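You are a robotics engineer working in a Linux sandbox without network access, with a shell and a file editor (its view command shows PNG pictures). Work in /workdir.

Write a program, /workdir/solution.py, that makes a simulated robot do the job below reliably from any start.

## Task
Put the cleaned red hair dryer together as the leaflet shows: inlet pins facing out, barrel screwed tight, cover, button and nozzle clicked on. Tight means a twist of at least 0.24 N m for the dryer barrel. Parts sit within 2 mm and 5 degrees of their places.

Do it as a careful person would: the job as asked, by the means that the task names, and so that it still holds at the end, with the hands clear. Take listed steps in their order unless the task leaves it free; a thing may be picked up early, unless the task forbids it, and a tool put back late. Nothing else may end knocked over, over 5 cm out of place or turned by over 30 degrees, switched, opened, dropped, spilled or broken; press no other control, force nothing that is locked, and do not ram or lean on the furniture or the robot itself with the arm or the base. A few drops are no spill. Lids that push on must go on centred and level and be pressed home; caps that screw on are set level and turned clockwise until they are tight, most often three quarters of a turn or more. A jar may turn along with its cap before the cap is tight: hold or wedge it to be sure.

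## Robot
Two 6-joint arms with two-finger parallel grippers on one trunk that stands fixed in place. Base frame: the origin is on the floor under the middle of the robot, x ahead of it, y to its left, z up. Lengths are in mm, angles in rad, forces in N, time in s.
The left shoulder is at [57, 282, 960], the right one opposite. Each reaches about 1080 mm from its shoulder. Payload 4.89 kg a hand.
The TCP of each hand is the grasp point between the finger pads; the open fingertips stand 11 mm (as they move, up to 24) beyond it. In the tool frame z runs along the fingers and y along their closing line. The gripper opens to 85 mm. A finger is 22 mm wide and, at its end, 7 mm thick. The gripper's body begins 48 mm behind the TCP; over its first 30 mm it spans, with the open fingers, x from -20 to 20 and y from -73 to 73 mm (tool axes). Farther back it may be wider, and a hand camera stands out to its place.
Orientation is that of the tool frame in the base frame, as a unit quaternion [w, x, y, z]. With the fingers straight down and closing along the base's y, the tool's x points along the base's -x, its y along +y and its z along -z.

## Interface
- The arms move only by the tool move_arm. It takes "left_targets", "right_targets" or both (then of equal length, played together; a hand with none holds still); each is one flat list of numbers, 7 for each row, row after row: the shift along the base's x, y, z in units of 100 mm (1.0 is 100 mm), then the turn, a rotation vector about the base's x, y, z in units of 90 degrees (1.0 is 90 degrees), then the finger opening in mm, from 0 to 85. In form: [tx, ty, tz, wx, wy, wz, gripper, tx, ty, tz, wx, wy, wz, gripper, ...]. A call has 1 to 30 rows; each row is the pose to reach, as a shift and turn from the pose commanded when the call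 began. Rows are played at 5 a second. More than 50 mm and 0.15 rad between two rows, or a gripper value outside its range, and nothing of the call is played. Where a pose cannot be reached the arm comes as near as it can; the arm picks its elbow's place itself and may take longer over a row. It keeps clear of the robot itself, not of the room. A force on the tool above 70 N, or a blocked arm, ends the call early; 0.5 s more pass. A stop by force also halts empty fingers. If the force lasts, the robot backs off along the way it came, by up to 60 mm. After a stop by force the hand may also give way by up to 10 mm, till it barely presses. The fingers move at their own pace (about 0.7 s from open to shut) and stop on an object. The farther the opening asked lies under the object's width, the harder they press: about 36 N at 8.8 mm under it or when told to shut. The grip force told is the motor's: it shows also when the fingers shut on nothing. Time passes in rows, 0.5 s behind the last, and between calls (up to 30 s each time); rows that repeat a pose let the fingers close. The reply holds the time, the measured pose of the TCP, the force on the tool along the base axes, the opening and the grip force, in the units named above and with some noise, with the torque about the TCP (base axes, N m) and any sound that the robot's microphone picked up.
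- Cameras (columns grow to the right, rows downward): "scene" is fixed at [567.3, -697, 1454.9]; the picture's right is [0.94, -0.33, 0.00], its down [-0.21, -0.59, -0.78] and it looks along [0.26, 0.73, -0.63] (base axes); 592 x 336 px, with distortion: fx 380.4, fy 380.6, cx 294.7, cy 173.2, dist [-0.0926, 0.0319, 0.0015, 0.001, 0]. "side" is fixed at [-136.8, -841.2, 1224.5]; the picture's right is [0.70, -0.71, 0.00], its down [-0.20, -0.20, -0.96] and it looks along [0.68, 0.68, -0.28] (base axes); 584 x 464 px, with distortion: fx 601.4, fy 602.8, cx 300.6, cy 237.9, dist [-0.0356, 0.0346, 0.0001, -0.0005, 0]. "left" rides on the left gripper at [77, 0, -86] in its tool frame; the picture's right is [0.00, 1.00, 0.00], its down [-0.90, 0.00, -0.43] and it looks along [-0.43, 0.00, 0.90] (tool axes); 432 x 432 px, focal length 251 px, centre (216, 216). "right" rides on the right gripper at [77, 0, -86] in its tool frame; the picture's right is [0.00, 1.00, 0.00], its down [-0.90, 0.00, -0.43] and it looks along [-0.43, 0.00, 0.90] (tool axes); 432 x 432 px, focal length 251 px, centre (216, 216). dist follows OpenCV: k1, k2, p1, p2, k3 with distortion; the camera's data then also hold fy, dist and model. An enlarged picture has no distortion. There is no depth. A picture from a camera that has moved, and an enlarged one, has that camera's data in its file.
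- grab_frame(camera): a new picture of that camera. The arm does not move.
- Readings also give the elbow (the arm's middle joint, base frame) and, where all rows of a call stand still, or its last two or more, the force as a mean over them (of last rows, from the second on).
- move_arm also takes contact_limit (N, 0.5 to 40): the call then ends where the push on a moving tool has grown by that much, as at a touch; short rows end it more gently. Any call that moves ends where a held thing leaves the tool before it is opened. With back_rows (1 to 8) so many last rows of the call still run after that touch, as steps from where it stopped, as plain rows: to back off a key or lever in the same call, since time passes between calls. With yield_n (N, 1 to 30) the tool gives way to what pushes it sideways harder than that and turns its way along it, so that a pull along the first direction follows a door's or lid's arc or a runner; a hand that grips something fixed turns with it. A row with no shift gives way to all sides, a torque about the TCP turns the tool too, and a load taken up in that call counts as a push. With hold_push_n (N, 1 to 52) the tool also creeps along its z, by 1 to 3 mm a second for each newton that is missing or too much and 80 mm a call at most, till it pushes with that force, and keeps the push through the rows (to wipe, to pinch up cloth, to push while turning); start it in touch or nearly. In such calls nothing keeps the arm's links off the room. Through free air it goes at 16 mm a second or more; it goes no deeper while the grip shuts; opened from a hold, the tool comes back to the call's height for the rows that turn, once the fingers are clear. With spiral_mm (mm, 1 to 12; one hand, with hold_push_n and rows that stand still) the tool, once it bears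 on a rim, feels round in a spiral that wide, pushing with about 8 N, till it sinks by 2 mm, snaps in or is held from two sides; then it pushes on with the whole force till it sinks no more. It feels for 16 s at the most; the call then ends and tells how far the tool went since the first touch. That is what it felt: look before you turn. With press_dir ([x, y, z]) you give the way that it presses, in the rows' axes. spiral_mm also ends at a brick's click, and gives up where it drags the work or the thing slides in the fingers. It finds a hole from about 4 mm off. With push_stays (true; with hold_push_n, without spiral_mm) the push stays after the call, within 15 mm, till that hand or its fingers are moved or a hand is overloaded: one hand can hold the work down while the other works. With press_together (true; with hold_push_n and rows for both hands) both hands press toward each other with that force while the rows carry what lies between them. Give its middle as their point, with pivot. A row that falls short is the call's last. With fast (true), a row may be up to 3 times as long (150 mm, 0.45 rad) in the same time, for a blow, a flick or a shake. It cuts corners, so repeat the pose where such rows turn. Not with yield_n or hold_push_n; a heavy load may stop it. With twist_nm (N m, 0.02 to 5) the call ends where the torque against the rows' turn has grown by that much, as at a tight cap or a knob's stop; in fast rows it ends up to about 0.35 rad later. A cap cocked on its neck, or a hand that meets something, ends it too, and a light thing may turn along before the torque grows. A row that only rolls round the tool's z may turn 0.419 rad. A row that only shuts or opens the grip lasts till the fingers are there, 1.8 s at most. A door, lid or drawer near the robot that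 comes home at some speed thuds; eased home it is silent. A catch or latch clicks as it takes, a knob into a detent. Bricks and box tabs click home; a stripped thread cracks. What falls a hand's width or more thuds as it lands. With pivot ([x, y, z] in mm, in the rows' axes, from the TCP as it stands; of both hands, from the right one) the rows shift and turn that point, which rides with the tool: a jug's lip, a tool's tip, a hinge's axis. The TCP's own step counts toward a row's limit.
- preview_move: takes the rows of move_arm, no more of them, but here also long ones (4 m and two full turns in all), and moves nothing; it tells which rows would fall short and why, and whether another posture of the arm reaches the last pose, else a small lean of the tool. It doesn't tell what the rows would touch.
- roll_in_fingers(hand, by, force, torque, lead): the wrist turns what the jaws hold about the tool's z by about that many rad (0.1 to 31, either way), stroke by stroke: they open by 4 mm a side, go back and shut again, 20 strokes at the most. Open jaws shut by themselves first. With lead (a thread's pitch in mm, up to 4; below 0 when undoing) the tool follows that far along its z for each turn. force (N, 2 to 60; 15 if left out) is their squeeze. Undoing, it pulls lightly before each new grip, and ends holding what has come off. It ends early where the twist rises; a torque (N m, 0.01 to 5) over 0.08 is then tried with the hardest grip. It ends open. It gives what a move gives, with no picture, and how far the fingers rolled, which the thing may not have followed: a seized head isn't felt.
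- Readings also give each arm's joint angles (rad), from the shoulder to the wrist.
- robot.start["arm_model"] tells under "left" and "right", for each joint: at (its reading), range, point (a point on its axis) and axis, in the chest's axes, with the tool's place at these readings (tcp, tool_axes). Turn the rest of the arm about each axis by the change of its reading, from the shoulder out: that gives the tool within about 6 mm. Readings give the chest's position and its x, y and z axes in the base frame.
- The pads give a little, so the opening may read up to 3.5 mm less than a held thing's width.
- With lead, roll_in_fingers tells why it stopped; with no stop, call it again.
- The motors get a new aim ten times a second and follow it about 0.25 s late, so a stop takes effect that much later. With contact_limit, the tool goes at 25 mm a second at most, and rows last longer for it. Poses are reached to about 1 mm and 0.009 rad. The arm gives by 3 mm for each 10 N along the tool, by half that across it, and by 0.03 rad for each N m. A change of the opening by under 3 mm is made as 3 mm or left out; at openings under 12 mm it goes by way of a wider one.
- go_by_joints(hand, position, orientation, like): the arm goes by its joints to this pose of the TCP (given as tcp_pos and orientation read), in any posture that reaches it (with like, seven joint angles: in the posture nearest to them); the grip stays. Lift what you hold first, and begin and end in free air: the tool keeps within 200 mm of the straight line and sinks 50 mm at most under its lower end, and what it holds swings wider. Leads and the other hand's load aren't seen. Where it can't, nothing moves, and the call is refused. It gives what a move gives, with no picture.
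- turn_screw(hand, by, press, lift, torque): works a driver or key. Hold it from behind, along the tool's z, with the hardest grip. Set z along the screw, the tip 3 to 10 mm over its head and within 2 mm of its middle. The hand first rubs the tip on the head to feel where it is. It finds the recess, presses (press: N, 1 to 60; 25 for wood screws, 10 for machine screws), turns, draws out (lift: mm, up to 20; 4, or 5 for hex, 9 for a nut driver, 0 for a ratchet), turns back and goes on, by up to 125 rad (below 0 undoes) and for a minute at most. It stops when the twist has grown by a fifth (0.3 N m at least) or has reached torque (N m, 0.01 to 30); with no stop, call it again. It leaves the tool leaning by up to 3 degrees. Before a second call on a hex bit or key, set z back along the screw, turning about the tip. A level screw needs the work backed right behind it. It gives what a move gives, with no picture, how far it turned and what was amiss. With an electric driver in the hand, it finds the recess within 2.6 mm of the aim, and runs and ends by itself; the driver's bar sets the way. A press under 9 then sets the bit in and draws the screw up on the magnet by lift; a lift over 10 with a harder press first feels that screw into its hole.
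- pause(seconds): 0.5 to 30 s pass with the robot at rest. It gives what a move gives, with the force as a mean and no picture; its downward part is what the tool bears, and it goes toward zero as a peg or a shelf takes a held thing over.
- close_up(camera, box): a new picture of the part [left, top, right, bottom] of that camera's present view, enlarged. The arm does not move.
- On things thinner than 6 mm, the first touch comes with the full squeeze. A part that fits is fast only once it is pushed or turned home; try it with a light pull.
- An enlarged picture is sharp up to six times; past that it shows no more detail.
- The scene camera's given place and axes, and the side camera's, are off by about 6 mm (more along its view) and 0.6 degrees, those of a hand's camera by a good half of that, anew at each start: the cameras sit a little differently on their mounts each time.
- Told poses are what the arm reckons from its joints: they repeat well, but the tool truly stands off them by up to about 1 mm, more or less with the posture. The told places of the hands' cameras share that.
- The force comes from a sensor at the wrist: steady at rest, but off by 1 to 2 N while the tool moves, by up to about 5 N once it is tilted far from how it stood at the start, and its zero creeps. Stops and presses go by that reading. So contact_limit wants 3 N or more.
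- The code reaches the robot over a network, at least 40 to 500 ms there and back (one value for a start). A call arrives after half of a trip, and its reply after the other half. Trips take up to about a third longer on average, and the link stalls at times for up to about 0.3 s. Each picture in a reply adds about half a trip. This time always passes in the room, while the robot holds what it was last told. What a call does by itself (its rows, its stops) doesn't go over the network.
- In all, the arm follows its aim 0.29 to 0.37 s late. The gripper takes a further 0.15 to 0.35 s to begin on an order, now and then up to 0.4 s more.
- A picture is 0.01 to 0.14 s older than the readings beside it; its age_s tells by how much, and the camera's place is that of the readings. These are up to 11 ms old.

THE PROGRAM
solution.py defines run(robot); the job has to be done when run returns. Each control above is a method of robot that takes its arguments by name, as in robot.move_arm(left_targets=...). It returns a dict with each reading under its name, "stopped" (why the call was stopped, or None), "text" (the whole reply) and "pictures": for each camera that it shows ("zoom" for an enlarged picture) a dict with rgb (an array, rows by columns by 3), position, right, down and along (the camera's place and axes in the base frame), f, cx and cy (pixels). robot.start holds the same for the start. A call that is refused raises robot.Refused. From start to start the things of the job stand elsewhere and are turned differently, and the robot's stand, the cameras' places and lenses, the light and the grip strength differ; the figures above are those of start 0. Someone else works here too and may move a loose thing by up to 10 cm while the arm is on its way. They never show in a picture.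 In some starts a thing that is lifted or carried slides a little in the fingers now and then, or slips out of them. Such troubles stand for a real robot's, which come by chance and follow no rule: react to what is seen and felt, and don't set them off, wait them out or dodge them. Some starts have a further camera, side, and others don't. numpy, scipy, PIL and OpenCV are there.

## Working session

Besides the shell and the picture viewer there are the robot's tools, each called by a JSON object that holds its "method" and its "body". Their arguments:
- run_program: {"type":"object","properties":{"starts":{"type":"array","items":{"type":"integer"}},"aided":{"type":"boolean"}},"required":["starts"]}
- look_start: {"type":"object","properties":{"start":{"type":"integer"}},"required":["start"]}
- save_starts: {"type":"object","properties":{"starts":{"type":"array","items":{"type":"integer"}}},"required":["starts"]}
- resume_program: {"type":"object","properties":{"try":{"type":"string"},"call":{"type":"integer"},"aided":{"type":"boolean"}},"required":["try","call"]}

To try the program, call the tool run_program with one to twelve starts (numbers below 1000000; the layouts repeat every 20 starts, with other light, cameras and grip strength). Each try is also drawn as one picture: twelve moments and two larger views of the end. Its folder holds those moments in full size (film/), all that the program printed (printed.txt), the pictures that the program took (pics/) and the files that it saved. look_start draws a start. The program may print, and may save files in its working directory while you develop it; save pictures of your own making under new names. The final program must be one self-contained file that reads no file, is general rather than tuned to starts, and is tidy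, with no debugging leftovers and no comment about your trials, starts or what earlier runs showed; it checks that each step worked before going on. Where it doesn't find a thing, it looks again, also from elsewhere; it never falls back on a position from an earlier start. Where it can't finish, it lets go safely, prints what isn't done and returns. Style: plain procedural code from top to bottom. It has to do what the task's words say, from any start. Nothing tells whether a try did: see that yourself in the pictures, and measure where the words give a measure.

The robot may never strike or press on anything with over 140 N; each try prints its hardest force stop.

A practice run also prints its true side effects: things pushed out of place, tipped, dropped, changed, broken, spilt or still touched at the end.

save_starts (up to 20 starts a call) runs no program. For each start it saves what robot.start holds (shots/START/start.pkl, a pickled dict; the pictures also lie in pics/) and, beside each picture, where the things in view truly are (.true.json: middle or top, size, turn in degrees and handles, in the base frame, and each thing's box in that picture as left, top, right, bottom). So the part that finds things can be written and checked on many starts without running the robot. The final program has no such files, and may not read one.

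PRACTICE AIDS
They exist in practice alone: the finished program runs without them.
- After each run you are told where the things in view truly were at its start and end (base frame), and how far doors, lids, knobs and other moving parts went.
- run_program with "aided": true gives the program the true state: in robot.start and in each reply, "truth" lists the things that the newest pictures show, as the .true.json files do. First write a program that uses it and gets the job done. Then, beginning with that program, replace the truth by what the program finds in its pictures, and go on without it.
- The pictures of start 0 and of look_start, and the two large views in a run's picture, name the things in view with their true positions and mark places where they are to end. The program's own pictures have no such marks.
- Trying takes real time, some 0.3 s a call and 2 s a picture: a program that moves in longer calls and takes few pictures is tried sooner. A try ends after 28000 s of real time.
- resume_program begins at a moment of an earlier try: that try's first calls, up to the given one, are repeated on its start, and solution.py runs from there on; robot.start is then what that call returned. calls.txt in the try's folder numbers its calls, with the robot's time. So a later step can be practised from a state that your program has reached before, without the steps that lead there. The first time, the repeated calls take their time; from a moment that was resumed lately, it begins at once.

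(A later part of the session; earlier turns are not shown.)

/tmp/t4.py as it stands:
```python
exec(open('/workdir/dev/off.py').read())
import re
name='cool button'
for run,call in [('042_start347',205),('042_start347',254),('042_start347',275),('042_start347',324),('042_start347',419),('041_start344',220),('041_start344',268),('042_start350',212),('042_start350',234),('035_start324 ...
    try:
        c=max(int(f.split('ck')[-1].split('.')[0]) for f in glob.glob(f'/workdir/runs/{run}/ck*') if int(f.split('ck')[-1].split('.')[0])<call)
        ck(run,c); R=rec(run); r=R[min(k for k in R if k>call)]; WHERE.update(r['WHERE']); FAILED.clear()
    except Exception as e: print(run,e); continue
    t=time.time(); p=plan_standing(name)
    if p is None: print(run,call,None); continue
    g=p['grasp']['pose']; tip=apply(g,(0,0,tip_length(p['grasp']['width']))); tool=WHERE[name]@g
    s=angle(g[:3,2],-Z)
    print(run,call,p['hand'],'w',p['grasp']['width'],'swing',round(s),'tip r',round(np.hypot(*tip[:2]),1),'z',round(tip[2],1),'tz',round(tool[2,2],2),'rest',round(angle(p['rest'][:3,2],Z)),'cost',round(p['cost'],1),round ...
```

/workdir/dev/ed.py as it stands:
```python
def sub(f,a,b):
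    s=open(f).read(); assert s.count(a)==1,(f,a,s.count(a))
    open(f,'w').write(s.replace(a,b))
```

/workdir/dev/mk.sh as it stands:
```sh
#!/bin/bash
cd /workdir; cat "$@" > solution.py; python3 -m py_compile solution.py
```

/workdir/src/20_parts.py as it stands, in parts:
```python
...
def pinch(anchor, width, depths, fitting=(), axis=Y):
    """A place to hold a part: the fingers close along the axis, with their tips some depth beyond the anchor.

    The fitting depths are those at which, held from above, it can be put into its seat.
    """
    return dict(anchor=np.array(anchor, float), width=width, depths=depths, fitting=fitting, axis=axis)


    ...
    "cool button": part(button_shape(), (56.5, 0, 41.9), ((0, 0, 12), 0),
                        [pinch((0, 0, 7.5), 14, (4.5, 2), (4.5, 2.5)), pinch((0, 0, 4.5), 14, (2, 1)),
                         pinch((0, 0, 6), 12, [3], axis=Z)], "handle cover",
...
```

```bash
cd /workdir && python3 - <<'E'
exec(open('dev/ed.py').read())
sub('src/20_parts.py','pinch((0, 0, 7.5), 14, (4.5, 2), (4.5, 2.5))','pinch((0, 0, 7.5), 14, (4.5, 3, 2), (4.5, 2.5))')
E
python3 /tmp/t4.py; cat > /tmp/t5.py <<'E'
import glob,re,collections
import numpy as np
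S=collections.defaultdict(list)
for f in sorted(glob.glob('/workdir/runs/0[234]*/log.txt')):
    run=f.split('/')[-2]
    if int(run[:3]) not in (27,31,33,35,38,39,41,42): continue
    L=open(f).read().split('\n')
    for i,l in enumerate(L):
        m=re.match(r'\s*(\d+)\s+\d+\s+take (\w+ \w+) (left|right) w ([\d.]+) .* z\[(.*)\] .* rest (\w+)',l)
        if not m: continue
        ws=[];lost=0;tilt=None;miss=0
        for q in L[i+1:i+25]:
            if '==' in q or 'survey' in q: break
            if 'take sees' in q: tilt=round(np.degrees(np.arccos(np.clip(float(q.split('z[')[1].split(']')[0].split()[2]),-1,1)))/30)*30
            if ' held [' in q: ws.append(float(q.split(' w ')[-1]))
            if ('left the tool' in q and '!' in q) or 'has slipped' in q: lost=1
            if 'did not close' in q: miss=1
        lean=round(np.degrees(np.arccos(min(1,-float(m[5].split()[2]))))/20)*20
        S[m[2],m[4],tilt if tilt is not None else -1,'fit' if m[6]=='None' else 'stand'].append((lost,miss,ws[0]-float(m[4]) if ws else np.nan,run[-3:]+':'+m[1],lean))
for k,v in sorted(S.items()):
    d=np.array([x[2] for x in v]); 
    print(k,len(v),'lost',sum(x[0] for x in v),'miss',sum(x[1] for x in v),'dw %.1f/%.1f'%((np.nanmedian(d),np.nanmin(d)) if np.isfinite(d).any() else (0,0)),[f'{x[3]}@{x[4]}' for x in v if x[0] or x[1]][:6])
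E
python3 /tmp/t5.py
```

```text
042_start347 205 right w 14 swing 80 tip r 2.0 z 7.2 tz -0.98 rest 20 cost 9.8 2.8
042_start347 254 left w 14 swing 150 tip r 1.0 z 6.2 tz -0.87 rest 120 cost 15.5 3.3
042_start347 275 left w 14 swing 70 tip r 2.8 z 6.5 tz -0.93 rest 20 cost 8.6 3.0
042_start347 324 left w 14 swing 70 tip r 2.8 z 6.5 tz -0.94 rest 20 cost 8.6 2.8
042_start347 419 left w 14 swing 70 tip r 1.9 z 6.8 tz -0.93 rest 20 cost 9.3 2.8
041_start344 220 right w 14 swing 60 tip r 0.9 z 4.0 tz -0.86 rest 20 cost 8.7 2.4
041_start344 268 right w 14 swing 70 tip r 2.8 z 6.5 tz -0.94 rest 20 cost 8.5 3.2
042_start350 212 right w 14 swing 150 tip r 1.0 z 6.2 tz -0.87 rest 120 cost 15.5 3.1
042_start350 234 right w 14 swing 70 tip r 1.9 z 6.8 tz -0.95 rest 20 cost 8.9 2.6
035_start324 219 left w 14 swing 50 tip r 0.8 z 3.9 tz -0.77 rest 20 cost 8.4 3.7
035_start327 160 right w 14 swing 70 tip r 2.8 z 6.5 tz -0.93 rest 20 cost 8.6 2.8
031_start304 235 right w 14 swing 70 tip r 2.8 z 6.5 tz -0.94 rest 20 cost 8.7 2.4
('cool button', '14', 0, 'fit') 65 lost 0 miss 0 dw -0.1/-0.5 []
('cool button', '14', 0, 'stand') 12 lost 1 miss 0 dw 0.0/-0.3 ['350:165@20']
('cool button', '14', 90, 'stand') 16 lost 6 miss 5 dw -1.4/-1.6 ['304:235@40', '324:219@40', '344:220@40', '347:205@40', '347:275@40', '347:324@20']
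('cool button', '14', 180, 'stand') 2 lost 0 miss 0 dw -0.0/-0.1 []
('cord inlet', '26', 0, 'fit') 17 lost 0 miss 0 dw -0.1/-0.2 []
('cord inlet', '26', 90, 'stand') 4 lost 0 miss 0 dw 0.1/-0.1 []
('cord inlet', '28', 0, 'fit') 49 lost 2 miss 0 dw 0.1/-0.1 ['302:58@0', '347:56@0']
('cord inlet', '28', 0, 'stand') 7 lost 0 miss 0 dw 0.1/-0.1 []
('cord inlet', '28', 90, 'stand') 4 lost 0 miss 0 dw 0.1/0.0 []
('dryer barrel', '54', 0, 'fit') 66 lost 2 miss 0 dw 0.3/-0.7 ['314:372@0', '303:411@0']
('dryer barrel', '54', 0, 'stand') 35 lost 1 miss 0 dw 0.4/-0.5 ['303:345@20']
('dryer barrel', '54', 90, 'stand') 31 lost 2 miss 0 dw 0.2/-0.5 ['340:398@20', '350:509@40']
('dryer motor', '28.2', 0, 'fit') 63 lost 1 miss 0 dw -0.1/-0.7 ['330:377@0']
('dryer nozzle', '56.4', 0, 'fit') 59 lost 1 miss 0 dw -0.4/-0.7 ['347:810@0']
('dryer nozzle', '56.4', 0, 'stand') 35 lost 1 miss 0 dw -0.4/-0.5 ['342:432@0']
('dryer nozzle', '56.4', 120, 'stand') 7 lost 2 miss 0 dw -0.5/-0.5 ['303:509@20', '342:479@60']
('dryer nozzle', '66', 0, 'stand') 14 lost 0 miss 0 dw -0.5/-0.5 []
('dryer nozzle', '66', 30, 'stand') 6 lost 0 miss 0 dw -0.4/-0.9 []
('fan switch', '24', 0, 'stand') 7 lost 0 miss 0 dw 0.0/-0.1 []
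('fan switch', '28', 0, 'fit') 65 lost 1 miss 0 dw 0.1/-0.1 ['352:108@0']
('fan switch', '28', 0, 'stand') 4 lost 0 miss 0 dw 0.1/0.1 []
('fan switch', '28', 90, 'stand') 12 lost 0 miss 0 dw 0.1/-0.1 []
('fan wheel', '15', 0, 'fit') 62 lost 1 miss 0 dw -0.6/-1.1 ['269:308@0']
('fan wheel', '15', 0, 'stand') 18 lost 1 miss 0 dw -0.2/-1.1 ['339:303@0']
('fan wheel', '15', 30, 'stand') 24 lost 0 miss 0 dw -0.8/-1.1 []
('fan wheel', '56', 90, 'stand') 1 lost 0 miss 0 dw -0.6/-0.6 []
('front grille', '14', 0, 'fit') 61 lost 1 miss 0 dw -0.4/-0.6 ['306:567@0']
('front grille', '14', 0, 'stand') 39 lost 1 miss 1 dw -0.4/-0.6 ['260:467@20', '354:402@20']
('hair guard', '15', 0, 'fit') 65 lost 3 miss 0 dw -0.3/-1.1 ['260:229@0', '306:254@0', '306:300@0']
('hair guard', '15', 0, 'stand') 5 lost 0 miss 0 dw -0.2/-0.3 []
('hair guard', '15', 30, 'stand') 6 lost 0 miss 0 dw -0.2/-0.3 []
('handle cover', '36', 0, 'fit') 54 lost 0 miss 0 dw 0.0/-0.2 []
('handle cover', '36', 0, 'stand') 1 lost 0 miss 0 dw 0.9/0.9 []
('handle cover', '36', 30, 'fit') 9 lost 0 miss 0 dw 0.0/-0.1 []
('heat sleeve', '43.6', 0, 'fit') 62 lost 2 miss 0 dw -0.4/-0.9 ['279:418@0', '335:489@0']
('heat sleeve', '43.6', 0, 'stand') 17 lost 0 miss 0 dw -0.4/-0.8 []
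('heat sleeve', '43.6', 90, 'stand') 2 lost 0 miss 0 dw -0.3/-0.5 []
('heat switch', '24', -1, 'stand') 1 lost 0 miss 0 dw 0.0/0.0 []
('heat switch', '24', 0, 'stand') 24 lost 0 miss 0 dw 0.0/-0.1 []
('heat switch', '24', 90, 'stand') 5 lost 0 miss 0 dw -0.1/-0.1 []
('heat switch', '28', 0, 'fit') 65 lost 1 miss 0 dw 0.1/-0.1 ['335:150@0']
('heater coil', '38', 0, 'fit') 61 lost 0 miss 0 dw -0.4/-0.9 []
('heater coil', '38', 0, 'stand') 16 lost 0 miss 0 dw -0.1/-0.9 []
('heater coil', '38', 90, 'stand') 1 lost 0 miss 0 dw -0.5/-0.5 []
('lint filter', '15', 0, 'fit') 54 lost 1 miss 0 dw -0.3/-1.1 ['348:212@0']
('lint filter', '15', 30, 'fit') 9 lost 0 miss 0 dw -0.5/-1.1 []
('lint filter', '60.6', 180, 'stand') 1 lost 0 miss 0 dw -1.1/-1.1 []
```

```bash
cd /workdir && grep -B12 -A12 'did not close' runs/042_start354/log.txt | cut -c1-160; cp -r src /tmp/src_043; dev/mk.sh src/*.py dev/log.py
```

```text
384   805  feel 4.0 short 0.6 [-0.82  3.04 85.63] F [-1.   0.2  0.1]
385   809  feel 4.0 short 1.5 [ 0.07  0.37 52.83] F [ 0.1 -1.   0.7]
390   846    roll 7.994 4
391   872    ! roll_in_fingers the twist at the wrist rose to the torque asked for heard None
391   872    roll 1.065 3
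396   880   feel 4.0 short 5.6  F [-0.6 -0.1  1.6]
397   881  touch 0 excess 0.63
397   881 == front grille
402   895  pose front grille [904.4 -11.8 752.5] z[0. 0. 1.] y-0.4 0.67
402   895  take front grille right w 14 open 28 tool [900.9 -13.1 787.8] z[ 0.16  0.06 -0.98] y-160.4 rest 0 cost 1.1
405   904   take sees [904.6 -12.1 752.9] z[0.01 0.01 1.  ] y-0.5 0.73
407   908   feel 4.0 short -0.6  F [ 1.2 -0.4  0.3]
the fingers did not close on the front grille
409   912 empty right False 28.4
411   916 survey 1
443   946 search front grille [908.8 -70.3 753.8] z[ 0.02 -0.01  1.  ] y1.1 0.55 
443   946 == front grille
447   961  pose front grille [911.2 -69.9 752.2] z[0. 0. 1.] y5.8 0.66
447   961  take front grille right w 14 open 28 tool [907.5 -71.  787.5] z[ 0.17  0.05 -0.98] y-164.2 rest 0 cost 0.7
450   970   take sees [911.  -70.1 752.2] z[0. 0. 1.] y5.7 0.72
452   974   feel 4.0 short -0.3  F [1.4 0.  0.4]
454   978  stand down
455   978   held [ 1.6 -0.  35.8] z[-0.16  0.   -0.99] y-170.3 moved [-0.8 -0.   0.6] 0.4 sure 0.46 w 13.6
458   988   held [ 1.5 -0.  35.9] z[-0.16 -0.   -0.99] y-170.3 moved [-0.1  0.   0.1] 0.2 sure 0.43 w 13.6
459   992   feel 4.0 short 2.6 [  93.08 -110.17  -12.03] F [1.6 0.4 1.4]
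```

{"method": "run_program", "body": {"starts": [364,367,384,387,404,407,355,356]}}

```text
start 364: the program ran to its end; ended at 1428 s after 573 calls; force stops 0; side effects: none; picture: runs/043_start364/film.png
truly, at the start (base frame, mm): lint filter middle [692.0, 190.0, 747.0], turned -1.0 degrees; hair guard middle [785.0, 382.0, 757.0], turned 28.0 degrees; fan wheel middle [966.0, 381.0, 761.0], turned 69.0 degrees; dryer motor middle [820.0, 214.0, 770.0], turned -2.0 degrees; heater coil middle [924.0, 234.0, 785.0], turned -74.0 degrees; heat sleeve middle [939.0, 153.0, 787.0], turned -163.0 degrees; front grille middle [937.0, -64.0, 762.0], turned -52.0 degrees; heat switch middle [784.0, -101.0, 770.0], turned -179.0 degrees; fan switch middle [854.0, -322.0, 758.0], turned -3.0 degrees; cord inlet middle [933.0, -248.0, 765.0], turned -14.0 degrees; dryer barrel middle [913.0, 30.0, 803.0], turned -90.0 degrees; dryer nozzle middle [819.0, -164.0, 785.0], turned -170.0 degrees; handle cover middle [662.0, -92.0, 749.0], turned 81.0 degrees; cool button middle [774.0, -314.0, 747.0], turned -146.0 degrees; yellow t-shirt middle [853.0, -485.0, 775.0], its own corners (two of the hem, then the upper outer ends) [[773.0, -479.0, 742.0], [852.0, -460.0, 741.0], [870.0, -584.0, 741.0], [793.0, -412.0, 743.0]], the middle of its top edge [946.0, -537.0, 742.0], 18% lying open; dryer housing middle [790.0, 61.0, 781.0], turned -90.0 degrees
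truly, at the end (base frame, mm): lint filter middle [790.0, 125.0, 763.0], turned 1.0 degrees; hair guard middle [791.0, 125.0, 776.0], turned 13.0 degrees; fan wheel middle [790.0, 125.0, 792.0], turned 53.0 degrees; dryer motor middle [790.0, 125.0, 822.0], turned -29.0 degrees; heater coil middle [790.0, 125.0, 845.0], turned -59.0 degrees; heat sleeve middle [790.0, 125.0, 847.0], turned -162.0 degrees; front grille middle [790.0, 125.0, 906.0], turned -26.0 degrees; heat switch middle [791.0, 45.0, 782.0], turned -90.0 degrees; fan switch middle [791.0, 13.0, 782.0], turned 90.0 degrees; cord inlet middle [790.0, -22.0, 777.0], turned -90.0 degrees; dryer barrel middle [790.0, 125.0, 851.0], turned 95.0 degrees; dryer nozzle middle [790.0, 125.0, 923.0], turned 94.0 degrees; handle cover middle [790.0, 23.0, 792.0], turned -90.0 degrees; cool button middle [791.0, 68.0, 800.0], turned -122.0 degrees
The hair dryer is put together.

start 367: the program ran to its end; ended at 1401 s after 729 calls; force stops 0; side effects: none; picture: runs/043_start367/film.png
truly, at the start (base frame, mm): lint filter middle [696.0, 181.0, 747.0], turned -76.0 degrees; hair guard middle [801.0, 315.0, 757.0], turned 28.0 degrees; fan wheel middle [897.0, 424.0, 750.0], turned 100.0 degrees; dryer motor middle [929.0, 251.0, 770.0], turned 17.0 degrees; heater coil middle [945.0, 140.0, 785.0], turned -173.0 degrees; heat sleeve middle [913.0, 72.0, 787.0], turned -90.0 degrees; front grille middle [899.0, -103.0, 762.0], turned -36.0 degrees; heat switch middle [705.0, -199.0, 758.0], turned 64.0 degrees; fan switch middle [908.0, -348.0, 758.0], turned -52.0 degrees; cord inlet middle [667.0, -260.0, 753.0], turned 174.0 degrees; dryer barrel middle [907.0, -5.0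, 784.0], turned 177.0 degrees; dryer nozzle middle [980.0, -318.0, 779.0], turned 81.0 degrees; handle cover middle [825.0, -220.0, 761.0], turned -90.0 degrees; cool button middle [797.0, -370.0, 747.0], turned -15.0 degrees; dryer housing middle [790.0, 11.0, 781.0], turned -90.0 degrees; dryer board middle [845.0, 25.0, 759.0], turned -90.0 degrees
truly, at the end (base frame, mm): lint filter middle [791.0, 75.0, 763.0], turned -80.0 degrees; hair guard middle [791.0, 75.0, 776.0], turned 22.0 degrees; fan wheel middle [791.0, 76.0, 792.0], turned 54.0 degrees; dryer motor middle [791.0, 75.0, 822.0], turned 18.0 degrees; heater coil middle [790.0, 75.0, 845.0], turned -120.0 degrees; heat sleeve middle [791.0, 75.0, 847.0], turned -72.0 degrees; front grille middle [790.0, 75.0, 906.0], turned -34.0 degrees; heat switch middle [791.0, -5.0, 782.0], turned 90.0 degrees; fan switch middle [791.0, -36.0, 782.0], turned 90.0 degrees; cord inlet middle [791.0, -72.0, 777.0], turned -90.0 degrees; dryer barrel middle [790.0, 75.0, 851.0], turned 39.0 degrees; dryer nozzle middle [790.0, 75.0, 923.0], turned 91.0 degrees; handle cover middle [790.0, -27.0, 792.0], turned -90.0 degrees; cool button middle [791.0, 18.0, 800.0], turned -50.0 degrees
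the cord inlet is no longer under the fingers
the left arm was stopped: stopped in row 7 (left hand): the held thing left the tool; the commanded pose is no
the right arm was stopped: stopped in row 10 (right hand): the held thing left the tool; the commanded pose is
there is no free spot for the dryer nozzle
there is no free spot for the dryer nozzle
The hair dryer is put together.

start 384: the program ran to its end; ended at 1695 s after 752 calls; force stops 0; side effects: none; picture: runs/043_start384/film.png
truly, at the start (base frame, mm): lint filter middle [692.0, 190.0, 747.0], turned -1.0 degrees; hair guard middle [785.0, 382.0, 757.0], turned 28.0 degrees; fan wheel middle [966.0, 381.0, 761.0], turned 69.0 degrees; dryer motor middle [820.0, 214.0, 770.0], turned -2.0 degrees; heater coil middle [924.0, 234.0, 785.0], turned -74.0 degrees; heat sleeve middle [939.0, 153.0, 787.0], turned -163.0 degrees; front grille middle [937.0, -64.0, 762.0], turned -52.0 degrees; heat switch middle [784.0, -101.0, 770.0], turned -179.0 degrees; fan switch middle [854.0, -322.0, 758.0], turned -3.0 degrees; cord inlet middle [933.0, -248.0, 765.0], turned -14.0 degrees; dryer barrel middle [913.0, 30.0, 803.0], turned -90.0 degrees; dryer nozzle middle [819.0, -164.0, 785.0], turned -170.0 degrees; handle cover middle [662.0, -92.0, 749.0], turned 81.0 degrees; cool button middle [774.0, -314.0, 747.0], turned -146.0 degrees; dryer housing middle [790.0, 61.0, 781.0], turned -90.0 degrees
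truly, at the end (base frame, mm): lint filter middle [791.0, 124.0, 763.0], turned 2.0 degrees; hair guard middle [791.0, 125.0, 776.0], turned 21.0 degrees; fan wheel middle [791.0, 125.0, 792.0], turned 53.0 degrees; dryer motor middle [790.0, 125.0, 822.0], turned -31.0 degrees; heater coil middle [791.0, 125.0, 845.0], turned -58.0 degrees; heat sleeve middle [791.0, 125.0, 847.0], turned -150.0 degrees; front grille middle [790.0, 125.0, 906.0], turned -25.0 degrees; heat switch middle [791.0, 45.0, 782.0], turned -90.0 degrees; fan switch middle [791.0, 13.0, 782.0], turned 90.0 degrees; cord inlet middle [791.0, -22.0, 777.0], turned -90.0 degrees; dryer barrel middle [791.0, 125.0, 851.0], turned -27.0 degrees; dryer nozzle middle [791.0, 125.0, 923.0], turned 90.0 degrees; handle cover middle [791.0, 23.0, 792.0], turned -90.0 degrees; cool button middle [790.0, 68.0, 800.0], turned -65.0 degrees
the hair guard is not where it was
the hair guard is not where it was
the left arm was stopped: stopped in row 13 (left hand): the held thing left the tool; the commanded pose is n
The hair dryer is put together.

start 387: the program ran to its end; ended at 1393 s after 856 calls; force stops 0; side effects: none; picture: runs/043_start387/film.png
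truly, at the start (base frame, mm): lint filter middle [696.0, 181.0, 747.0], turned -76.0 degrees; hair guard middle [801.0, 315.0, 757.0], turned 28.0 degrees; fan wheel middle [897.0, 424.0, 750.0], turned 100.0 degrees; dryer motor middle [929.0, 251.0, 770.0], turned 17.0 degrees; heater coil middle [945.0, 140.0, 785.0], turned -173.0 degrees; heat sleeve middle [913.0, 72.0, 787.0], turned -90.0 degrees; front grille middle [899.0, -103.0, 762.0], turned -36.0 degrees; heat switch middle [705.0, -199.0, 758.0], turned 64.0 degrees; fan switch middle [908.0, -348.0, 758.0], turned -52.0 degrees; cord inlet middle [667.0, -260.0, 753.0], turned 174.0 degrees; dryer barrel middle [907.0, -5.0, 784.0], turned 177.0 degrees; dryer nozzle middle [980.0, -318.0, 779.0], turned 81.0 degrees; handle cover middle [825.0, -220.0, 761.0], turned -90.0 degrees; cool button middle [797.0, -370.0, 747.0], turned -15.0 degrees; dryer housing middle [790.0, 11.0, 781.0], turned -90.0 degrees; dryer board middle [845.0, 25.0, 759.0], turned -90.0 degrees
truly, at the end (base frame, mm): lint filter middle [696.0, 181.0, 747.0], turned -76.0 degrees; hair guard middle [801.0, 315.0, 757.0], turned 28.0 degrees; fan wheel middle [897.0, 424.0, 750.0], turned 100.0 degrees; dryer motor middle [929.0, 251.0, 770.0], turned 17.0 degrees; heater coil middle [945.0, 140.0, 785.0], turned -173.0 degrees; heat sleeve middle [913.0, 72.0, 787.0], turned -90.0 degrees; front grille middle [899.0, -103.0, 762.0], turned -36.0 degrees; heat switch middle [705.0, -199.0, 758.0], turned 64.0 degrees; fan switch middle [908.0, -348.0, 758.0], turned -52.0 degrees; cord inlet middle [703.0, -88.0, 753.0], turned 91.0 degrees; dryer barrel middle [907.0, -3.0, 784.0], turned 154.0 degrees; dryer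 nozzle middle [980.0, -318.0, 779.0], turned 81.0 degrees; handle cover middle [825.0, -220.0, 761.0], turned -90.0 degrees; cool button middle [797.0, -370.0, 747.0], turned -15.0 degrees
the cord inlet is not where it was
the cord inlet is not where it was
the cord inlet is not where it was
the cord inlet is not where it was
the cord inlet is not where it was
the seat of the cord inlet is not where it was
the cord inlet does not sit right
the cord inlet is not where it was
the cord inlet is not where it was
the cord inlet is not where it was
the cord inlet is not where it was
the cord inlet is not where it was
Not done: cord inlet, fan switch, heat switch, handle cover, cool button, lint filter, hair guard, fan wheel,

start 404: the program ran to its end; ended at 1319 s after 618 calls; force stops 0; side effects: none; picture: runs/043_start404/film.png
truly, at the start (base frame, mm): lint filter middle [692.0, 190.0, 747.0], turned -1.0 degrees; hair guard middle [785.0, 382.0, 757.0], turned 28.0 degrees; fan wheel middle [966.0, 381.0, 761.0], turned 69.0 degrees; dryer motor middle [820.0, 214.0, 770.0], turned -2.0 degrees; heater coil middle [924.0, 234.0, 785.0], turned -74.0 degrees; heat sleeve middle [939.0, 153.0, 787.0], turned -163.0 degrees; front grille middle [937.0, -64.0, 762.0], turned -52.0 degrees; heat switch middle [784.0, -101.0, 770.0], turned -179.0 degrees; fan switch middle [854.0, -322.0, 758.0], turned -3.0 degrees; cord inlet middle [933.0, -248.0, 765.0], turned -14.0 degrees; dryer barrel middle [913.0, 30.0, 803.0], turned -90.0 degrees; dryer nozzle middle [819.0, -164.0, 785.0], turned -170.0 degrees; handle cover middle [662.0, -92.0, 749.0], turned 81.0 degrees; cool button middle [774.0, -314.0, 747.0], turned -146.0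 degrees; dryer housing middle [790.0, 61.0, 781.0], turned -90.0 degrees; yellow t-shirt middle [853.0, -485.0, 775.0], its own corners (two of the hem, then the upper outer ends) [[773.0, -479.0, 742.0], [852.0, -460.0, 741.0], [870.0, -584.0, 741.0], [793.0, -412.0, 743.0]], the middle of its top edge [946.0, -537.0, 742.0], 18% lying open
truly, at the end (base frame, mm): lint filter middle [791.0, 125.0, 763.0], turned 0.0 degrees; hair guard middle [791.0, 125.0, 776.0], turned 24.0 degrees; fan wheel middle [790.0, 125.0, 792.0], turned 53.0 degrees; dryer motor middle [790.0, 125.0, 822.0], turned -29.0 degrees; heater coil middle [789.0, 125.0, 845.0], turned -59.0 degrees; heat sleeve middle [790.0, 125.0, 847.0], turned -158.0 degrees; front grille middle [790.0, 125.0, 906.0], turned -27.0 degrees; heat switch middle [791.0, 45.0, 782.0], turned -90.0 degrees; fan switch middle [791.0, 13.0, 782.0], turned 90.0 degrees; cord inlet middle [791.0, -22.0, 777.0], turned -90.0 degrees; dryer barrel middle [790.0, 125.0, 851.0], turned 99.0 degrees; dryer nozzle middle [790.0, 125.0, 923.0], turned 91.0 degrees; handle cover middle [791.0, 23.0, 792.0], turned -90.0 degrees; cool button middle [791.0, 68.0, 800.0], turned -74.0 degrees
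the fan switch is no longer under the fingers
The hair dryer is put together.

start 407: the program ran to its end; ended at 1194 s after 567 calls; force stops 0; side effects: none; picture: runs/043_start407/film.png
truly, at the start (base frame, mm): lint filter middle [696.0, 181.0, 747.0], turned -76.0 degrees; hair guard middle [801.0, 315.0, 757.0], turned 28.0 degrees; fan wheel middle [897.0, 424.0, 750.0], turned 100.0 degrees; dryer motor middle [929.0, 251.0, 770.0], turned 17.0 degrees; heater coil middle [945.0, 140.0, 785.0], turned -173.0 degrees; heat sleeve middle [913.0, 72.0, 787.0], turned -90.0 degrees; front grille middle [899.0, -103.0, 762.0], turned -36.0 degrees; heat switch middle [705.0, -199.0, 758.0], turned 64.0 degrees; fan switch middle [908.0, -348.0, 758.0], turned -52.0 degrees; cord inlet middle [667.0, -260.0, 753.0], turned 174.0 degrees; dryer barrel middle [907.0, -5.0, 784.0], turned 177.0 degrees; dryer nozzle middle [980.0, -318.0, 779.0], turned 81.0 degrees; handle cover middle [825.0, -220.0, 761.0], turned -90.0 degrees; cool button middle [797.0, -370.0, 747.0], turned -15.0 degrees; dryer housing middle [790.0, 11.0, 781.0], turned -90.0 degrees; dryer board middle [845.0, 25.0, 759.0], turned -90.0 degrees
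truly, at the end (base frame, mm): lint filter middle [791.0, 75.0, 763.0], turned -78.0 degrees; hair guard middle [790.0, 75.0, 776.0], turned 23.0 degrees; fan wheel middle [790.0, 75.0, 792.0], turned 54.0 degrees; dryer motor middle [789.0, 75.0, 822.0], turned 18.0 degrees; heater coil middle [789.0, 75.0, 845.0], turned -120.0 degrees; heat sleeve middle [789.0, 75.0, 847.0], turned -72.0 degrees; front grille middle [790.0, 75.0, 906.0], turned -35.0 degrees; heat switch middle [791.0, -5.0, 782.0], turned 90.0 degrees; fan switch middle [791.0, -36.0, 782.0], turned 90.0 degrees; cord inlet middle [791.0, -72.0, 777.0], turned -90.0 degrees; dryer barrel middle [790.0, 75.0, 851.0], turned 36.0 degrees; dryer nozzle middle [790.0, 75.0, 923.0], turned 91.0 degrees; handle cover middle [790.0, -27.0, 792.0], turned -90.0 degrees; cool button middle [790.0, 18.0, 800.0], turned -50.0 degrees
the lint filter is no longer under the fingers
The hair dryer is put together.

start 355: the program ran to its end; ended at 1324 s after 611 calls; force stops 0; side effects: none; picture: runs/043_start355/film.png
truly, at the start (base frame, mm): lint filter middle [774.0, 210.0, 759.0], turned -170.0 degrees; hair guard middle [783.0, 354.0, 757.0], turned -5.0 degrees; fan wheel middle [868.0, 404.0, 750.0], turned -156.0 degrees; dryer motor middle [888.0, 234.0, 770.0], turned -93.0 degrees; heater coil middle [913.0, 145.0, 785.0], turned -90.0 degrees; heat sleeve middle [913.0, 72.0, 787.0], turned -90.0 degrees; front grille middle [905.0, -112.0, 762.0], turned -90.0 degrees; heat switch middle [1001.0, -163.0, 754.0], turned 109.0 degrees; fan switch middle [866.0, -376.0, 758.0], turned -179.0 degrees; cord inlet middle [701.0, -296.0, 753.0], turned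 -119.0 degrees; dryer barrel middle [886.0, -34.0, 784.0], turned -85.0 degrees; dryer nozzle middle [697.0, -228.0, 773.0], turned 72.0 degrees; handle cover middle [991.0, -272.0, 749.0], turned -96.0 degrees; cool button middle [854.0, -228.0, 758.0], turned -15.0 degrees; dryer housing middle [790.0, 11.0, 781.0], turned -90.0 degrees; yellow t-shirt middle [853.0, -535.0, 775.0], its own corners (two of the hem, then the upper outer ends) [[773.0, -529.0, 742.0], [852.0, -510.0, 741.0], [870.0, -634.0, 741.0], [793.0, -462.0, 743.0]], the middle of its top edge [946.0, -587.0, 742.0], 18% lying open
truly, at the end (base frame, mm): lint filter middle [791.0, 74.0, 763.0], turned -170.0 degrees; hair guard middle [790.0, 74.0, 776.0], turned -8.0 degrees; fan wheel middle [790.0, 74.0, 792.0], turned -153.0 degrees; dryer motor middle [790.0, 74.0, 822.0], turned -99.0 degrees; heater coil middle [790.0, 75.0, 845.0], turned -44.0 degrees; heat sleeve middle [790.0, 75.0, 847.0], turned -66.0 degrees; front grille middle [790.0, 75.0, 906.0], turned -91.0 degrees; heat switch middle [791.0, -5.0, 782.0], turned -90.0 degrees; fan switch middle [791.0, -37.0, 782.0], turned -90.0 degrees; cord inlet middle [791.0, -72.0, 777.0], turned -90.0 degrees; dryer barrel middle [790.0, 75.0, 851.0], turned 48.0 degrees; dryer nozzle middle [790.0, 74.0, 923.0], turned 90.0 degrees; handle cover middle [790.0, -27.0, 792.0], turned -90.0 degrees; cool button middle [791.0, 18.0, 800.0], turned -21.0 degrees
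the heat switch is no longer under the fingers
the fingers did not close on the handle cover
The hair dryer is put together.

start 356: the program ran to its end; ended at 1175 s after 535 calls; force stops 0; side effects: none; picture: runs/043_start356/film.png
truly, at the start (base frame, mm): lint filter middle [741.0, 289.0, 759.0], turned -105.0 degrees; hair guard middle [807.0, 492.0, 753.0], turned -3.0 degrees; fan wheel middle [878.0, 415.0, 762.0], turned -84.0 degrees; dryer motor middle [905.0, 330.0, 770.0], turned -90.0 degrees; heater coil middle [949.0, 174.0, 785.0], turned 9.0 degrees; heat sleeve middle [878.0, 164.0, 787.0], turned -113.0 degrees; front grille middle [905.0, -12.0, 762.0], turned -90.0 degrees; heat switch middle [983.0, -147.0, 758.0], turned -78.0 degrees; fan switch middle [826.0, -83.0, 770.0], turned 73.0 degrees; cord inlet middle [819.0, -175.0, 765.0], turned 148.0 degrees; dryer barrel middle [913.0, 80.0, 803.0], turned -90.0 degrees; dryer nozzle middle [833.0, -264.0, 773.0], turned 23.0 degrees; handle cover middle [690.0, -87.0, 749.0], turned -70.0 degrees; cool button middle [882.0, -157.0, 758.0], turned -12.0 degrees; dryer housing middle [790.0, 111.0, 781.0], turned -90.0 degrees
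truly, at the end (base frame, mm): lint filter middle [790.0, 175.0, 763.0], turned -110.0 degrees; hair guard middle [790.0, 175.0, 776.0], turned -103.0 degrees; fan wheel middle [789.0, 176.0, 792.0], turned -103.0 degrees; dryer motor middle [790.0, 175.0, 822.0], turned -90.0 degrees; heater coil middle [790.0, 175.0, 845.0], turned 0.0 degrees; heat sleeve middle [790.0, 175.0, 847.0], turned -111.0 degrees; front grille middle [790.0, 175.0, 906.0], turned -75.0 degrees; heat switch middle [790.0, 95.0, 782.0], turned -90.0 degrees; fan switch middle [790.0, 63.0, 782.0], turned 90.0 degrees; cord inlet middle [790.0, 28.0, 777.0], turned -90.0 degrees; dryer barrel middle [790.0, 175.0, 851.0], turned 103.0 degrees; dryer nozzle middle [790.0, 175.0, 923.0], turned -90.0 degrees; handle cover middle [790.0, 73.0, 792.0], turned -90.0 degrees; cool button middle [790.0, 118.0, 800.0], turned 27.0 degrees
The hair dryer is put together.
```

```bash
cd /workdir; cut -c1-170 runs/043_start387/log.txt | head -120
```

```text
  6     7 calibrated left [0.32 1.07 4.35]
 11    13 calibrated right [-0.68  0.03 -0.65]
 17    20  search housing [ 787.6 -155.6  755.2] z[0.09 0.09 0.99] y89.0 0.27 
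 22    34  measure_housing sees [ 790.  -152.2  750.9] z[-0. -0.  1.] y89.9 0.19
 28    42  search housing [790.6  73.7 750.8] z[0.   0.01 1.  ] y-101.1 0.33 
 32    52  measure_housing sees [790.3  74.6 751.8] z[0. 0. 1.] y-101.8 0.36
 32    52 housing [790.3  74.6 751.8] z[0. 0. 1.] y-101.8
 32    52 survey 0
 63    73 search dryer barrel [955.6  -6.9 792.3] z[-0.99  0.07 -0.13] y7.9 0.45 
 63    73 search handle cover [ 823.  -219.2  754.7] z[0.02 0.05 1.  ] y-91.1 0.52 
 63    73 search lint filter [694.3 182.5 759.6] z[ 0.13  0.1  -0.99] y-169.3 0.38 
 63    73 search fan switch [ 905.1 -344.6  745.6] z[-0.05 -0.01  1.  ] y129.8 0.24 
 63    73 search heat switch [ 694.1 -196.6  768.4] z[ 0.89 -0.41 -0.17] y64.5 0.26 
 63    73 search dryer nozzle [1151.  -736.   778.8] z[-0.66 -0.75 -0.1 ] y46.2 0.5 
 63    73 search dryer motor [924.5 252.2 757.5] z[0.01 0.   1.  ] y-1.5 0.42 
 63    73 search heater coil [946.1 139.1 750.4] z[0.   0.01 1.  ] y5.6 0.44 
 63    73 search heat sleeve [913.   71.2 751. ] z[ 0. -0.  1.] y-3.2 0.57 
 63    73 search hair guard [797.3 314.5 755.5] z[0.04 0.09 0.99] y-1.0 0.5 
 63    73 search front grille [ 898.5 -100.5  751.5] z[-0.02  0.01  1.  ] y5.3 0.5 
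 63    73 search fan wheel [891.7 423.3 739.1] z[0.02 0.02 1.  ] y-1.6 0.43 
 63    73 search cord inlet [ 666.4 -262.6  750.9] z[-0.02  0.04  1.  ] y-7.3 0.42 
 63    73 search cool button [ 796.  -372.   737.2] z[-0.06 -0.1   0.99] y27.4 0.24 
 63    73 == cord inlet
 67   111  pose cord inlet [ 665.  -273.   775.6] z[ 0.05  1.   -0.03] y177.6 0.24
the cord inlet is not where it was
 67   111 empty right False 85.3
 69   115 survey 1
101   137 search lint filter [696.3 180.6 739.9] z[-0.01 -0.    1.  ] y-1.5 0.65 
101   137 search heat switch [ 704.2 -198.4  746.1] z[-0.05 -0.03  1.  ] y65.3 0.32 
101   137 search dryer nozzle [ 970.7 -316.7  746.4] z[ 0.26 -0.07  0.96] y79.7 0.65 
101   137 search cord inlet [1097.2  347.6  739.8] z[ 0.02 -0.09  1.  ] y106.9 0.22 
101   137 search cord inlet [788.5  78.4 765.6] z[-0.06 -0.51  0.86] y-6.2 0.35 perched
101   137 == cord inlet
106   181  pose cord inlet [789.5  77.8 762.4] z[-0.1  -0.57  0.82] y177.9 0.29
106   181  sign [-0.1  -0.57  0.82] 0.162
109   192  pose cord inlet [789.1  81.8 759.8] z[-0.07 -0.8   0.59] y-92.7 0.25
the cord inlet is not where it was
109   192 empty left False 85.3
111   196 survey 2
142   218 search heat switch [ 704.1 -199.7  745.1] z[-0.  0.  1.] y64.1 0.32 
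142   218 search cord inlet [1183.9  375.6  739.6] z[-0.02  0.05  1.  ] y108.0 0.21 
142   218 search cord inlet [778.4  91.5 815.4] z[-0.15 -0.06  0.99] y-45.9 0.28 perched
142   218 survey 3
174   271 search heat switch [ 703.8 -203.1  751.7] z[-0.06  0.01  1.  ] y153.3 0.32 
174   271 search cord inlet [1106.   350.6  740. ] z[ 0. -0.  1.] y107.0 0.19 
174   271 search cord inlet [781.4  85.2 795.1] z[-0.47 -0.12  0.88] y-100.3 0.27 perched
174   271 survey 4
206   323 search cord inlet [934.4 249.9 754.5] z[0.02 0.   1.  ] y-6.1 0.36 
206   323 search dryer barrel [958.7  -7.6 790.9] z[-0.99  0.06 -0.15] y-10.5 0.47 
206   323 search handle cover [ 824.2 -220.7  752.7] z[ 0.01 -0.    1.  ] y-90.1 0.67 
206   323 search lint filter [696.1 181.1 741.3] z[-0.01  0.    1.  ] y-3.1 0.69 
206   323 search fan switch [ 906.6 -348.8  740.6] z[-0.02  0.01  1.  ] y128.1 0.56 
206   323 search heat switch [ 707.2 -199.2  747.9] z[-0.12 -0.05  0.99] y62.6 0.22 
206   323 search dryer nozzle [ 970.5 -316.6  747. ] z[ 0.26 -0.07  0.96] y79.7 0.62 
206   323 search dryer motor [928.8 250.9 753.2] z[0.01 0.   1.  ] y0.1 0.39 
206   323 search heater coil [945.4 139.9 752.3] z[-0. -0.  1.] y6.3 0.48 
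206   323 search heat sleeve [913.5  71.9 752.1] z[-0. -0.  1.] y-2.3 0.65 
206   323 search hair guard [801.1 314.5 752.4] z[-0.01  0.02  1.  ] y-0.3 0.54 
206   323 search front grille [ 899.6 -103.5  751.9] z[-0.01  0.02  1.  ] y-0.2 0.54 
206   323 search fan wheel [896.7 423.3 741.1] z[-0.    0.01  1.  ] y48.2 0.6 
206   323 search cool button [ 798.2 -371.2  742.5] z[-0.4   0.01  0.92] y-76.4 0.5 
206   323 == cord inlet
211   365  pose dryer motor [929.8 250.8 752.7] z[0. 0. 1.] y-1.2 0.67
215   378  pose cord inlet [912.5 249.6 752.1] z[0.24 0.15 0.96] y-140.2 0.42
the cord inlet is not where it was
215   378 empty left False 85.3
217   381 survey 3
248   401 search heat switch [ 703.5 -203.1  750.3] z[-0.03  0.01  1.  ] y152.6 0.32 
248   401 search cord inlet [1131.5  360.3  738.8] z[-0.04 -0.05  1.  ] y118.9 0.19 
248   401 search cord inlet [778.7  83.9 796.2] z[-0.46 -0.27  0.84] y1.5 0.32 perched
248   401 survey 5
280   454 search cord inlet [ 899.9 -111.3  750.3] z[0.   0.13 0.99] y1.4 0.3 
280   454 search dryer barrel [958.1  -7.5 790.5] z[-0.99  0.06 -0.14] y0.4 0.5 
280   454 search handle cover [ 823.8 -220.3  753.2] z[ 0.01 -0.01  1.  ] y-90.0 0.69 
280   454 search lint filter [695.9 181.2 740.7] z[-0. -0.  1.] y-1.3 0.73 
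280   454 search fan switch [ 907.4 -348.5  739.5] z[-0.03 -0.    1.  ] y128.6 0.56 
280   454 search heat switch [ 703.3 -200.3  748.5] z[0.01 0.09 1.  ] y64.1 0.34 
280   454 search dryer nozzle [ 971.1 -316.1  746.1] z[ 0.26 -0.08  0.96] y80.5 0.71 
280   454 search heater coil [944.8 139.7 752.9] z[-0.  0.  1.] y6.7 0.52 
280   454 search heat sleeve [913.   71.8 752.4] z[-0. -0.  1.] y3.5 0.68 
280   454 search hair guard [801.4 315.3 751. ] z[-0.03 -0.    1.  ] y1.4 0.6 
280   454 search front grille [ 898.  -103.4  752. ] z[ 0.03 -0.03  1.  ] y-0.3 0.33 
280   454 search fan wheel [897.  423.6 739.9] z[-0.    0.02  1.  ] y-3.1 0.65 
280   454 search cool button [ 798.1 -369.1  741.3] z[-0.31 -0.15  0.94] y-47.8 0.49 
280   454 == cord inlet
285   498  pose front grille [ 899.1 -102.9  750.7] z[ 0. -0.  1.] y-0.3 0.72
289   507  pose cord inlet [ 901.  -116.7  749.5] z[-0.05  0.63  0.77] y4.9 0.28
the cord inlet is not where it was
289   507 empty right False 85.3
291   511 survey 4
323   534 search heat switch [ 697.6 -208.6  759.9] z[ 0.45  0.89 -0.05] y-88.5 0.22 
323   534 search cord inlet [ 677.1 -259.3  764. ] z[-0.99  0.1  -0.05] y-95.7 0.45 
323   534 survey 6
355   564 search cord inlet [ 962.3 -326.4  739.9] z[ 0.05 -0.02  1.  ] y63.8 0.23 
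355   564 search dryer barrel [958.1  -8.7 789.5] z[-0.99  0.07 -0.13] y6.8 0.48 
355   564 search handle cover [ 824.2 -220.9  752.3] z[0.01 0.   1.  ] y-90.3 0.69 
355   564 search lint filter [695.9 181.6 741.4] z[-0.01 -0.    1.  ] y-3.3 0.76 
355   564 search fan switch [ 907.  -348.8  740.5] z[-0.02 -0.    1.  ] y128.6 0.57 
355   564 search heat switch [ 703.3 -200.9  748.1] z[0.01 0.1  0.99] y64.4 0.35 
355   564 search dryer nozzle [ 971.  -316.4  746.3] z[ 0.26 -0.08  0.96] y80.8 0.6 
355   564 search heater coil [945.2 139.6 752.5] z[-0. -0.  1.] y5.8 0.49 
355   564 search heat sleeve [913.5  71.7 751.4] z[-0.   -0.01  1.  ] y8.7 0.6 
355   564 search hair guard [801.1 314.5 753.9] z[-0.05 -0.03  1.  ] y-4.1 0.57 
355   564 search fan wheel [897.4 423.3 740.5] z[0.   0.02 1.  ] y-3.2 0.66 
355   564 search cool button [ 796.5 -370.9  739.7] z[-0.1  -0.02  0.99] y4.6 0.46 
355   564 == cord inlet
359   598  pose fan switch [ 907.8 -348.2  739.1] z[ 0. -0.  1.] y128.0 0.76
363   607  pose dryer nozzle [ 972.7 -315.1  745.9] z[ 0.24 -0.09  0.97] y81.3 0.71
367   614  pose cord inlet [ 909.3 -356.1  759.7] z[ 0.16 -0.26  0.95] y-175.2 0.28
370   623  pose cord inlet [ 914.1 -343.3  771.3] z[-0.18 -0.98 -0.04] y170.0 0.17
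the cord inlet is not where it was
370   623 empty right False 85.3
372   627 survey 5
404   653 search heat switch [ 704.1 -199.1  744.7] z[-0. -0.  1.] y64.2 0.31 
404   653 search cord inlet [ 666.  -261.7  746.1] z[0.03 0.03 1.  ] y-6.6 0.36 
404   653 survey 7
436   682 search cord inlet [ 651.4 -260.5  760.9] z[ 0.99 -0.11  0.04] y83.5 0.43 
436   682 search dryer barrel [958.6  -7.5 790.8] z[-0.99  0.06 -0.15] y-2.5 0.47 
436   682 search handle cover [ 824.  -220.8  752.3] z[0. 0. 1.] y-90.2 0.67 
436   682 search lint filter [696.2 181.2 740.6] z[-0.02 -0.01  1.  ] y-0.4 0.6 
```

```bash
cd /workdir && cat src/75_look.py; tail -14 runs/043_start364/log.txt | cut -c1-170
```

```text
# ---------------------------------------------------------------- finding the housing and the parts

SEARCH_ORDER = ("dryer barrel", "handle cover", "lint filter", "fan switch", "heat switch", "dryer nozzle",
                "dryer motor", "heater coil", "heat sleeve", "hair guard", "front grille", "fan wheel", "cord inlet",
                "cool button")
MEASURED = set()  # the things whose poses come from close pictures
REFUTED = {name: [] for name in PARTS}  # places where a part seemed to be from afar, but not from close by
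FALLEN = {}  # for a part that has slipped out of the fingers and has not been measured since: where that happened


def close_view(name, rays, facing=None):
    """A picture of a thing from another side than the rays so far; its ray is added to them."""
    points = skin_of(name)
    hands = HANDS if middle_of(name)[1] > 0 else HANDS[::-1]
    for hand in hands:
        found = viewpoint(hand, points, rays, [name], facing)
        if found:
            travel(hand, found[0], 85)
            rays.append(found[1])
            return picture_of(hand, points, 22)
    raise Trouble(f"no camera gets a view of the {name}")


def move_assembly(change):
    for name in ASSEMBLED:
        WHERE[name] = change @ WHERE[name]


def measure_housing():
    """Measures the housing from two sides; gives whether it is about where it was noted."""
    rays = []
    views = [close_view("housing", rays) for _ in range(2)]
    others = screens_of("housing", WHERE["housing"])
    pose = levelled(fit(MODELS["housing"], WHERE["housing"], views, others, stiff=LEVEL))
    if agreement(MODELS["housing"], pose, views, others) < 0.35:
        return False
    move_assembly(pose @ inv(WHERE["housing"]))
    return True


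def find_housing():
    """Searches for the housing from above, unless it still stands where it was noted, and measures it."""
    if "housing" in WHERE and measure_housing():
        return
    for hand, y in (("left", 100), ("left", 250), ("right", -50), ("right", -200)):
        score, pose = search("housing", [overview(hand, over_table(y))])[0]
        if score > 0.2:
            move_assembly(levelled(pose) @ inv(WHERE.setdefault("housing", levelled(pose))))
            if measure_housing():
                return
    raise Trouble("the housing is not seen")


def survey(attempt):
    """Pictures of the whole work area from above; each attempt takes them from other places."""
    aside = shift(*((0, 0), (-60, -60), (35, -30))[attempt % 3])
    rows = [("left", y) for y in (-20, 140, 300)] + [("right", y) for y in (-180, -340, -500)]
    return [overview(hand, aside @ over_table(WHERE["housing"][1, 3] + y)) for hand, y in rows]


def find_parts(views, first=None):
    """Checks the loose parts' noted places in the pictures, and searches for all parts that are not there."""
    for name in loose_parts():
        for view in views:
            evidence(view, in_place([name]))
        pose = fit(MODELS[name], WHERE[name], views, screens_of(name, WHERE[name]), (1.2, 0.8), (3,) * 6)
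        if rated(name, pose, views) < 0.3 and not in_seat(name):
            forget(name)
    for name in sorted(SEARCH_ORDER, key=lambda part: part != first):
        if name not in WHERE:
            score, pose = search(name, views, avoid=REFUTED[name])[0]
            if score < (0.42 if name in FALLEN else 0.22):
                rival, perch = search(name, views, FALLEN.get(name), 150, REFUTED[name], 20, perched=True)[0]
                if rival - 0.08 > score:
                    score, pose = rival - 0.08, perch
            if score > 0.22:
                WHERE[name] = pose


def forget(name):
    WHERE.pop(name, None)
    MEASURED.discard(name)


def best_pose(name, views):
    """The pose near the noted one that goes best with close pictures, and how well it does."""
    model, others = MODELS[name], screens_of(name, WHERE[name])
    found = [pose for _, pose in search(name, views, middle_of(name), 55, tries=6)[:3]]

    def best_fit(starts, widths):
        poses = [fit(model, start, views, others, widths) for start in starts if start is not None]
        return max(poses, key=lambda pose: rated(name, pose, views, widths[-1]))

    pose = best_fit([WHERE[name], *found], (3, 1.6, 0.8, 0.5))
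    for _ in range(3):
        before, pose = pose, best_fit([pose @ alike for alike in PARTS[name]["alike"]], (1.0, 0.6, 0.4))
        if np.abs(apply(pose, model["corners"]) - apply(before, model["corners"])).max() < 1:
            break
    if angle(pose[:3, 2], Z) < 10:
        level = about(middle_of(name, pose), align(pose[:3, 2], Z)) @ pose
        level = fit(model, level, views, others, (1, 0.6, 0.4), LEVEL)
        if agreement(model, level, views, others) > 0.95 * agreement(model, pose, views, others):
            pose = levelled(level)
    return pose, agreement(model, pose, views, others)


def sign_normal(name, pose):
    return pose[:3, :3] @ PARTS[name]["sign"][0]["normals"][0, 0]


def sign_strength(name, pose, views):
    """The contrast across the rim of the part's sign where this pose has it; None if no picture looks at that face."""
    sign, normal, heights = PARTS[name]["sign"][0], sign_normal(name, pose), height_map([name])
    points, across = apply(pose, sign["points"]), np.cross(sign["tangents"] @ pose[:3, :3].T, normal)
    contrasts = []
    for view in views:
        eye = view["eye"][:3, 3]
        ray = eye - points[0]
        if unit(ray) @ normal > 0.4 and in_sight(eye, points, heights) > 0.9 and not screened(view, points).any():
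            blur = 0.25 * view["f"] / np.linalg.norm(ray)
            grey = np.log(cv2.GaussianBlur(view["rgb"].mean(2, np.float32), (0, 0), blur) + 8)
            profile = sample(grey, pixels(view, np.array([points + d * across for d in (-1.8, -0.6, 0.6, 1.8)])))
            contrasts.append(float(np.mean(np.abs(np.dot((0.5, -1.5, 1.5, -0.5), profile)))))  # a step, not a slope
    return max(contrasts, default=None)


def right_way_round(name, pose, views):
    """The pose that has the part's sign on the right face; and, if that is still open, the side to look from next."""
    poses = [pose @ way for way in PARTS[name]["sign"][1]]
    shown = [sign_strength(name, way, views) for way in poses]
    strongest, likeliest = max(((s or 0.0, way) for s, way in zip(shown, poses)), key=lambda option: option[0])
    unseen = sorted((way for s, way in zip(shown, poses) if s is None), key=lambda way: -sign_normal(name, way)[2])
    if strongest > PARTS[name]["sign"][2] or not unseen:
        return likeliest, None
    facing = sign_normal(name, unseen[0])
    return unseen[0], (facing if facing[2] > -0.6 else None)


def inspect(name):
    """Measures a loose part from two sides or more; gives the pictures, and whether its way round is known."""
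    rays, facing = [], None
    views = [close_view(name, rays)]
    while len(views) < 5:
        views.append(close_view(name, rays, facing))
        pose, sure = best_pose(name, views)
        others = [(MODELS[other], WHERE[other]) for other in loose_parts() if other in MEASURED - {name}]
        if sure < (0.25 if len(views) == 2 else 0.38) or plausibility(name, pose, others, np.inf) < 0.6:
            if name not in MEASURED:
                REFUTED[name] = REFUTED[name][-1:] + [middle_of(name)]
            forget(name)
            raise Trouble(f"the {name} is not where it was")
        if PARTS[name]["sign"]:
            pose, facing = right_way_round(name, pose, views)
        if name == "cord inlet" and pose[2, 2] < -0.1:  # its top and its bottom are the same
            pose = pose @ about(13 * Z, turn(X, 180))
        WHERE[name] = pose
        if facing is None and (sure > 0.48 or len(views) > 2):
            break
    MEASURED.add(name)
    REFUTED[name] = []
    FALLEN.pop(name, None)
    return views, facing is None
545  1366   take sees [675.4  58.3 739.6] z[ 0. -0.  1.] y20.2 0.64
547  1371   feel 4.0 short 0.1  F [ 0.3 -0.5  0.4]
551  1382  held [ 0.3  0.  31.1] z[ 0.01 -0.   -1.  ] y179.9 moved [ 0.2  0.  -1.3] 0.4 sure 0.62 w 56.1
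552  1382  measure_base sees dryer barrel [789.8 126.1 800.4] z[0. 0. 1.] y0.6 True 0.66
554  1390  feel 4.0 short 10.3 [  0.26   0.67 145.28] F [-0.7 -0.3 -0.5]
555  1393  feel 40 short 15.2 [  0.43   0.69 140.18] F [-4.   0.3 26.6]
560  1403   feel 4.0 short 8.8  F [0.2 0.  1.6]
562  1406  touch 0 excess 3.8
565  1412   feel 4.0 short 8.6  F [ 0.2 -0.3  0.9]
566  1415     ! move_arm  heard snap
568  1418   feel 4.0 short 4.8  F [ 0.3 -0.5  1.6]
570  1421  touch 30 excess -0.2
The hair dryer is put together.
573  1428 END 199.562899015
```

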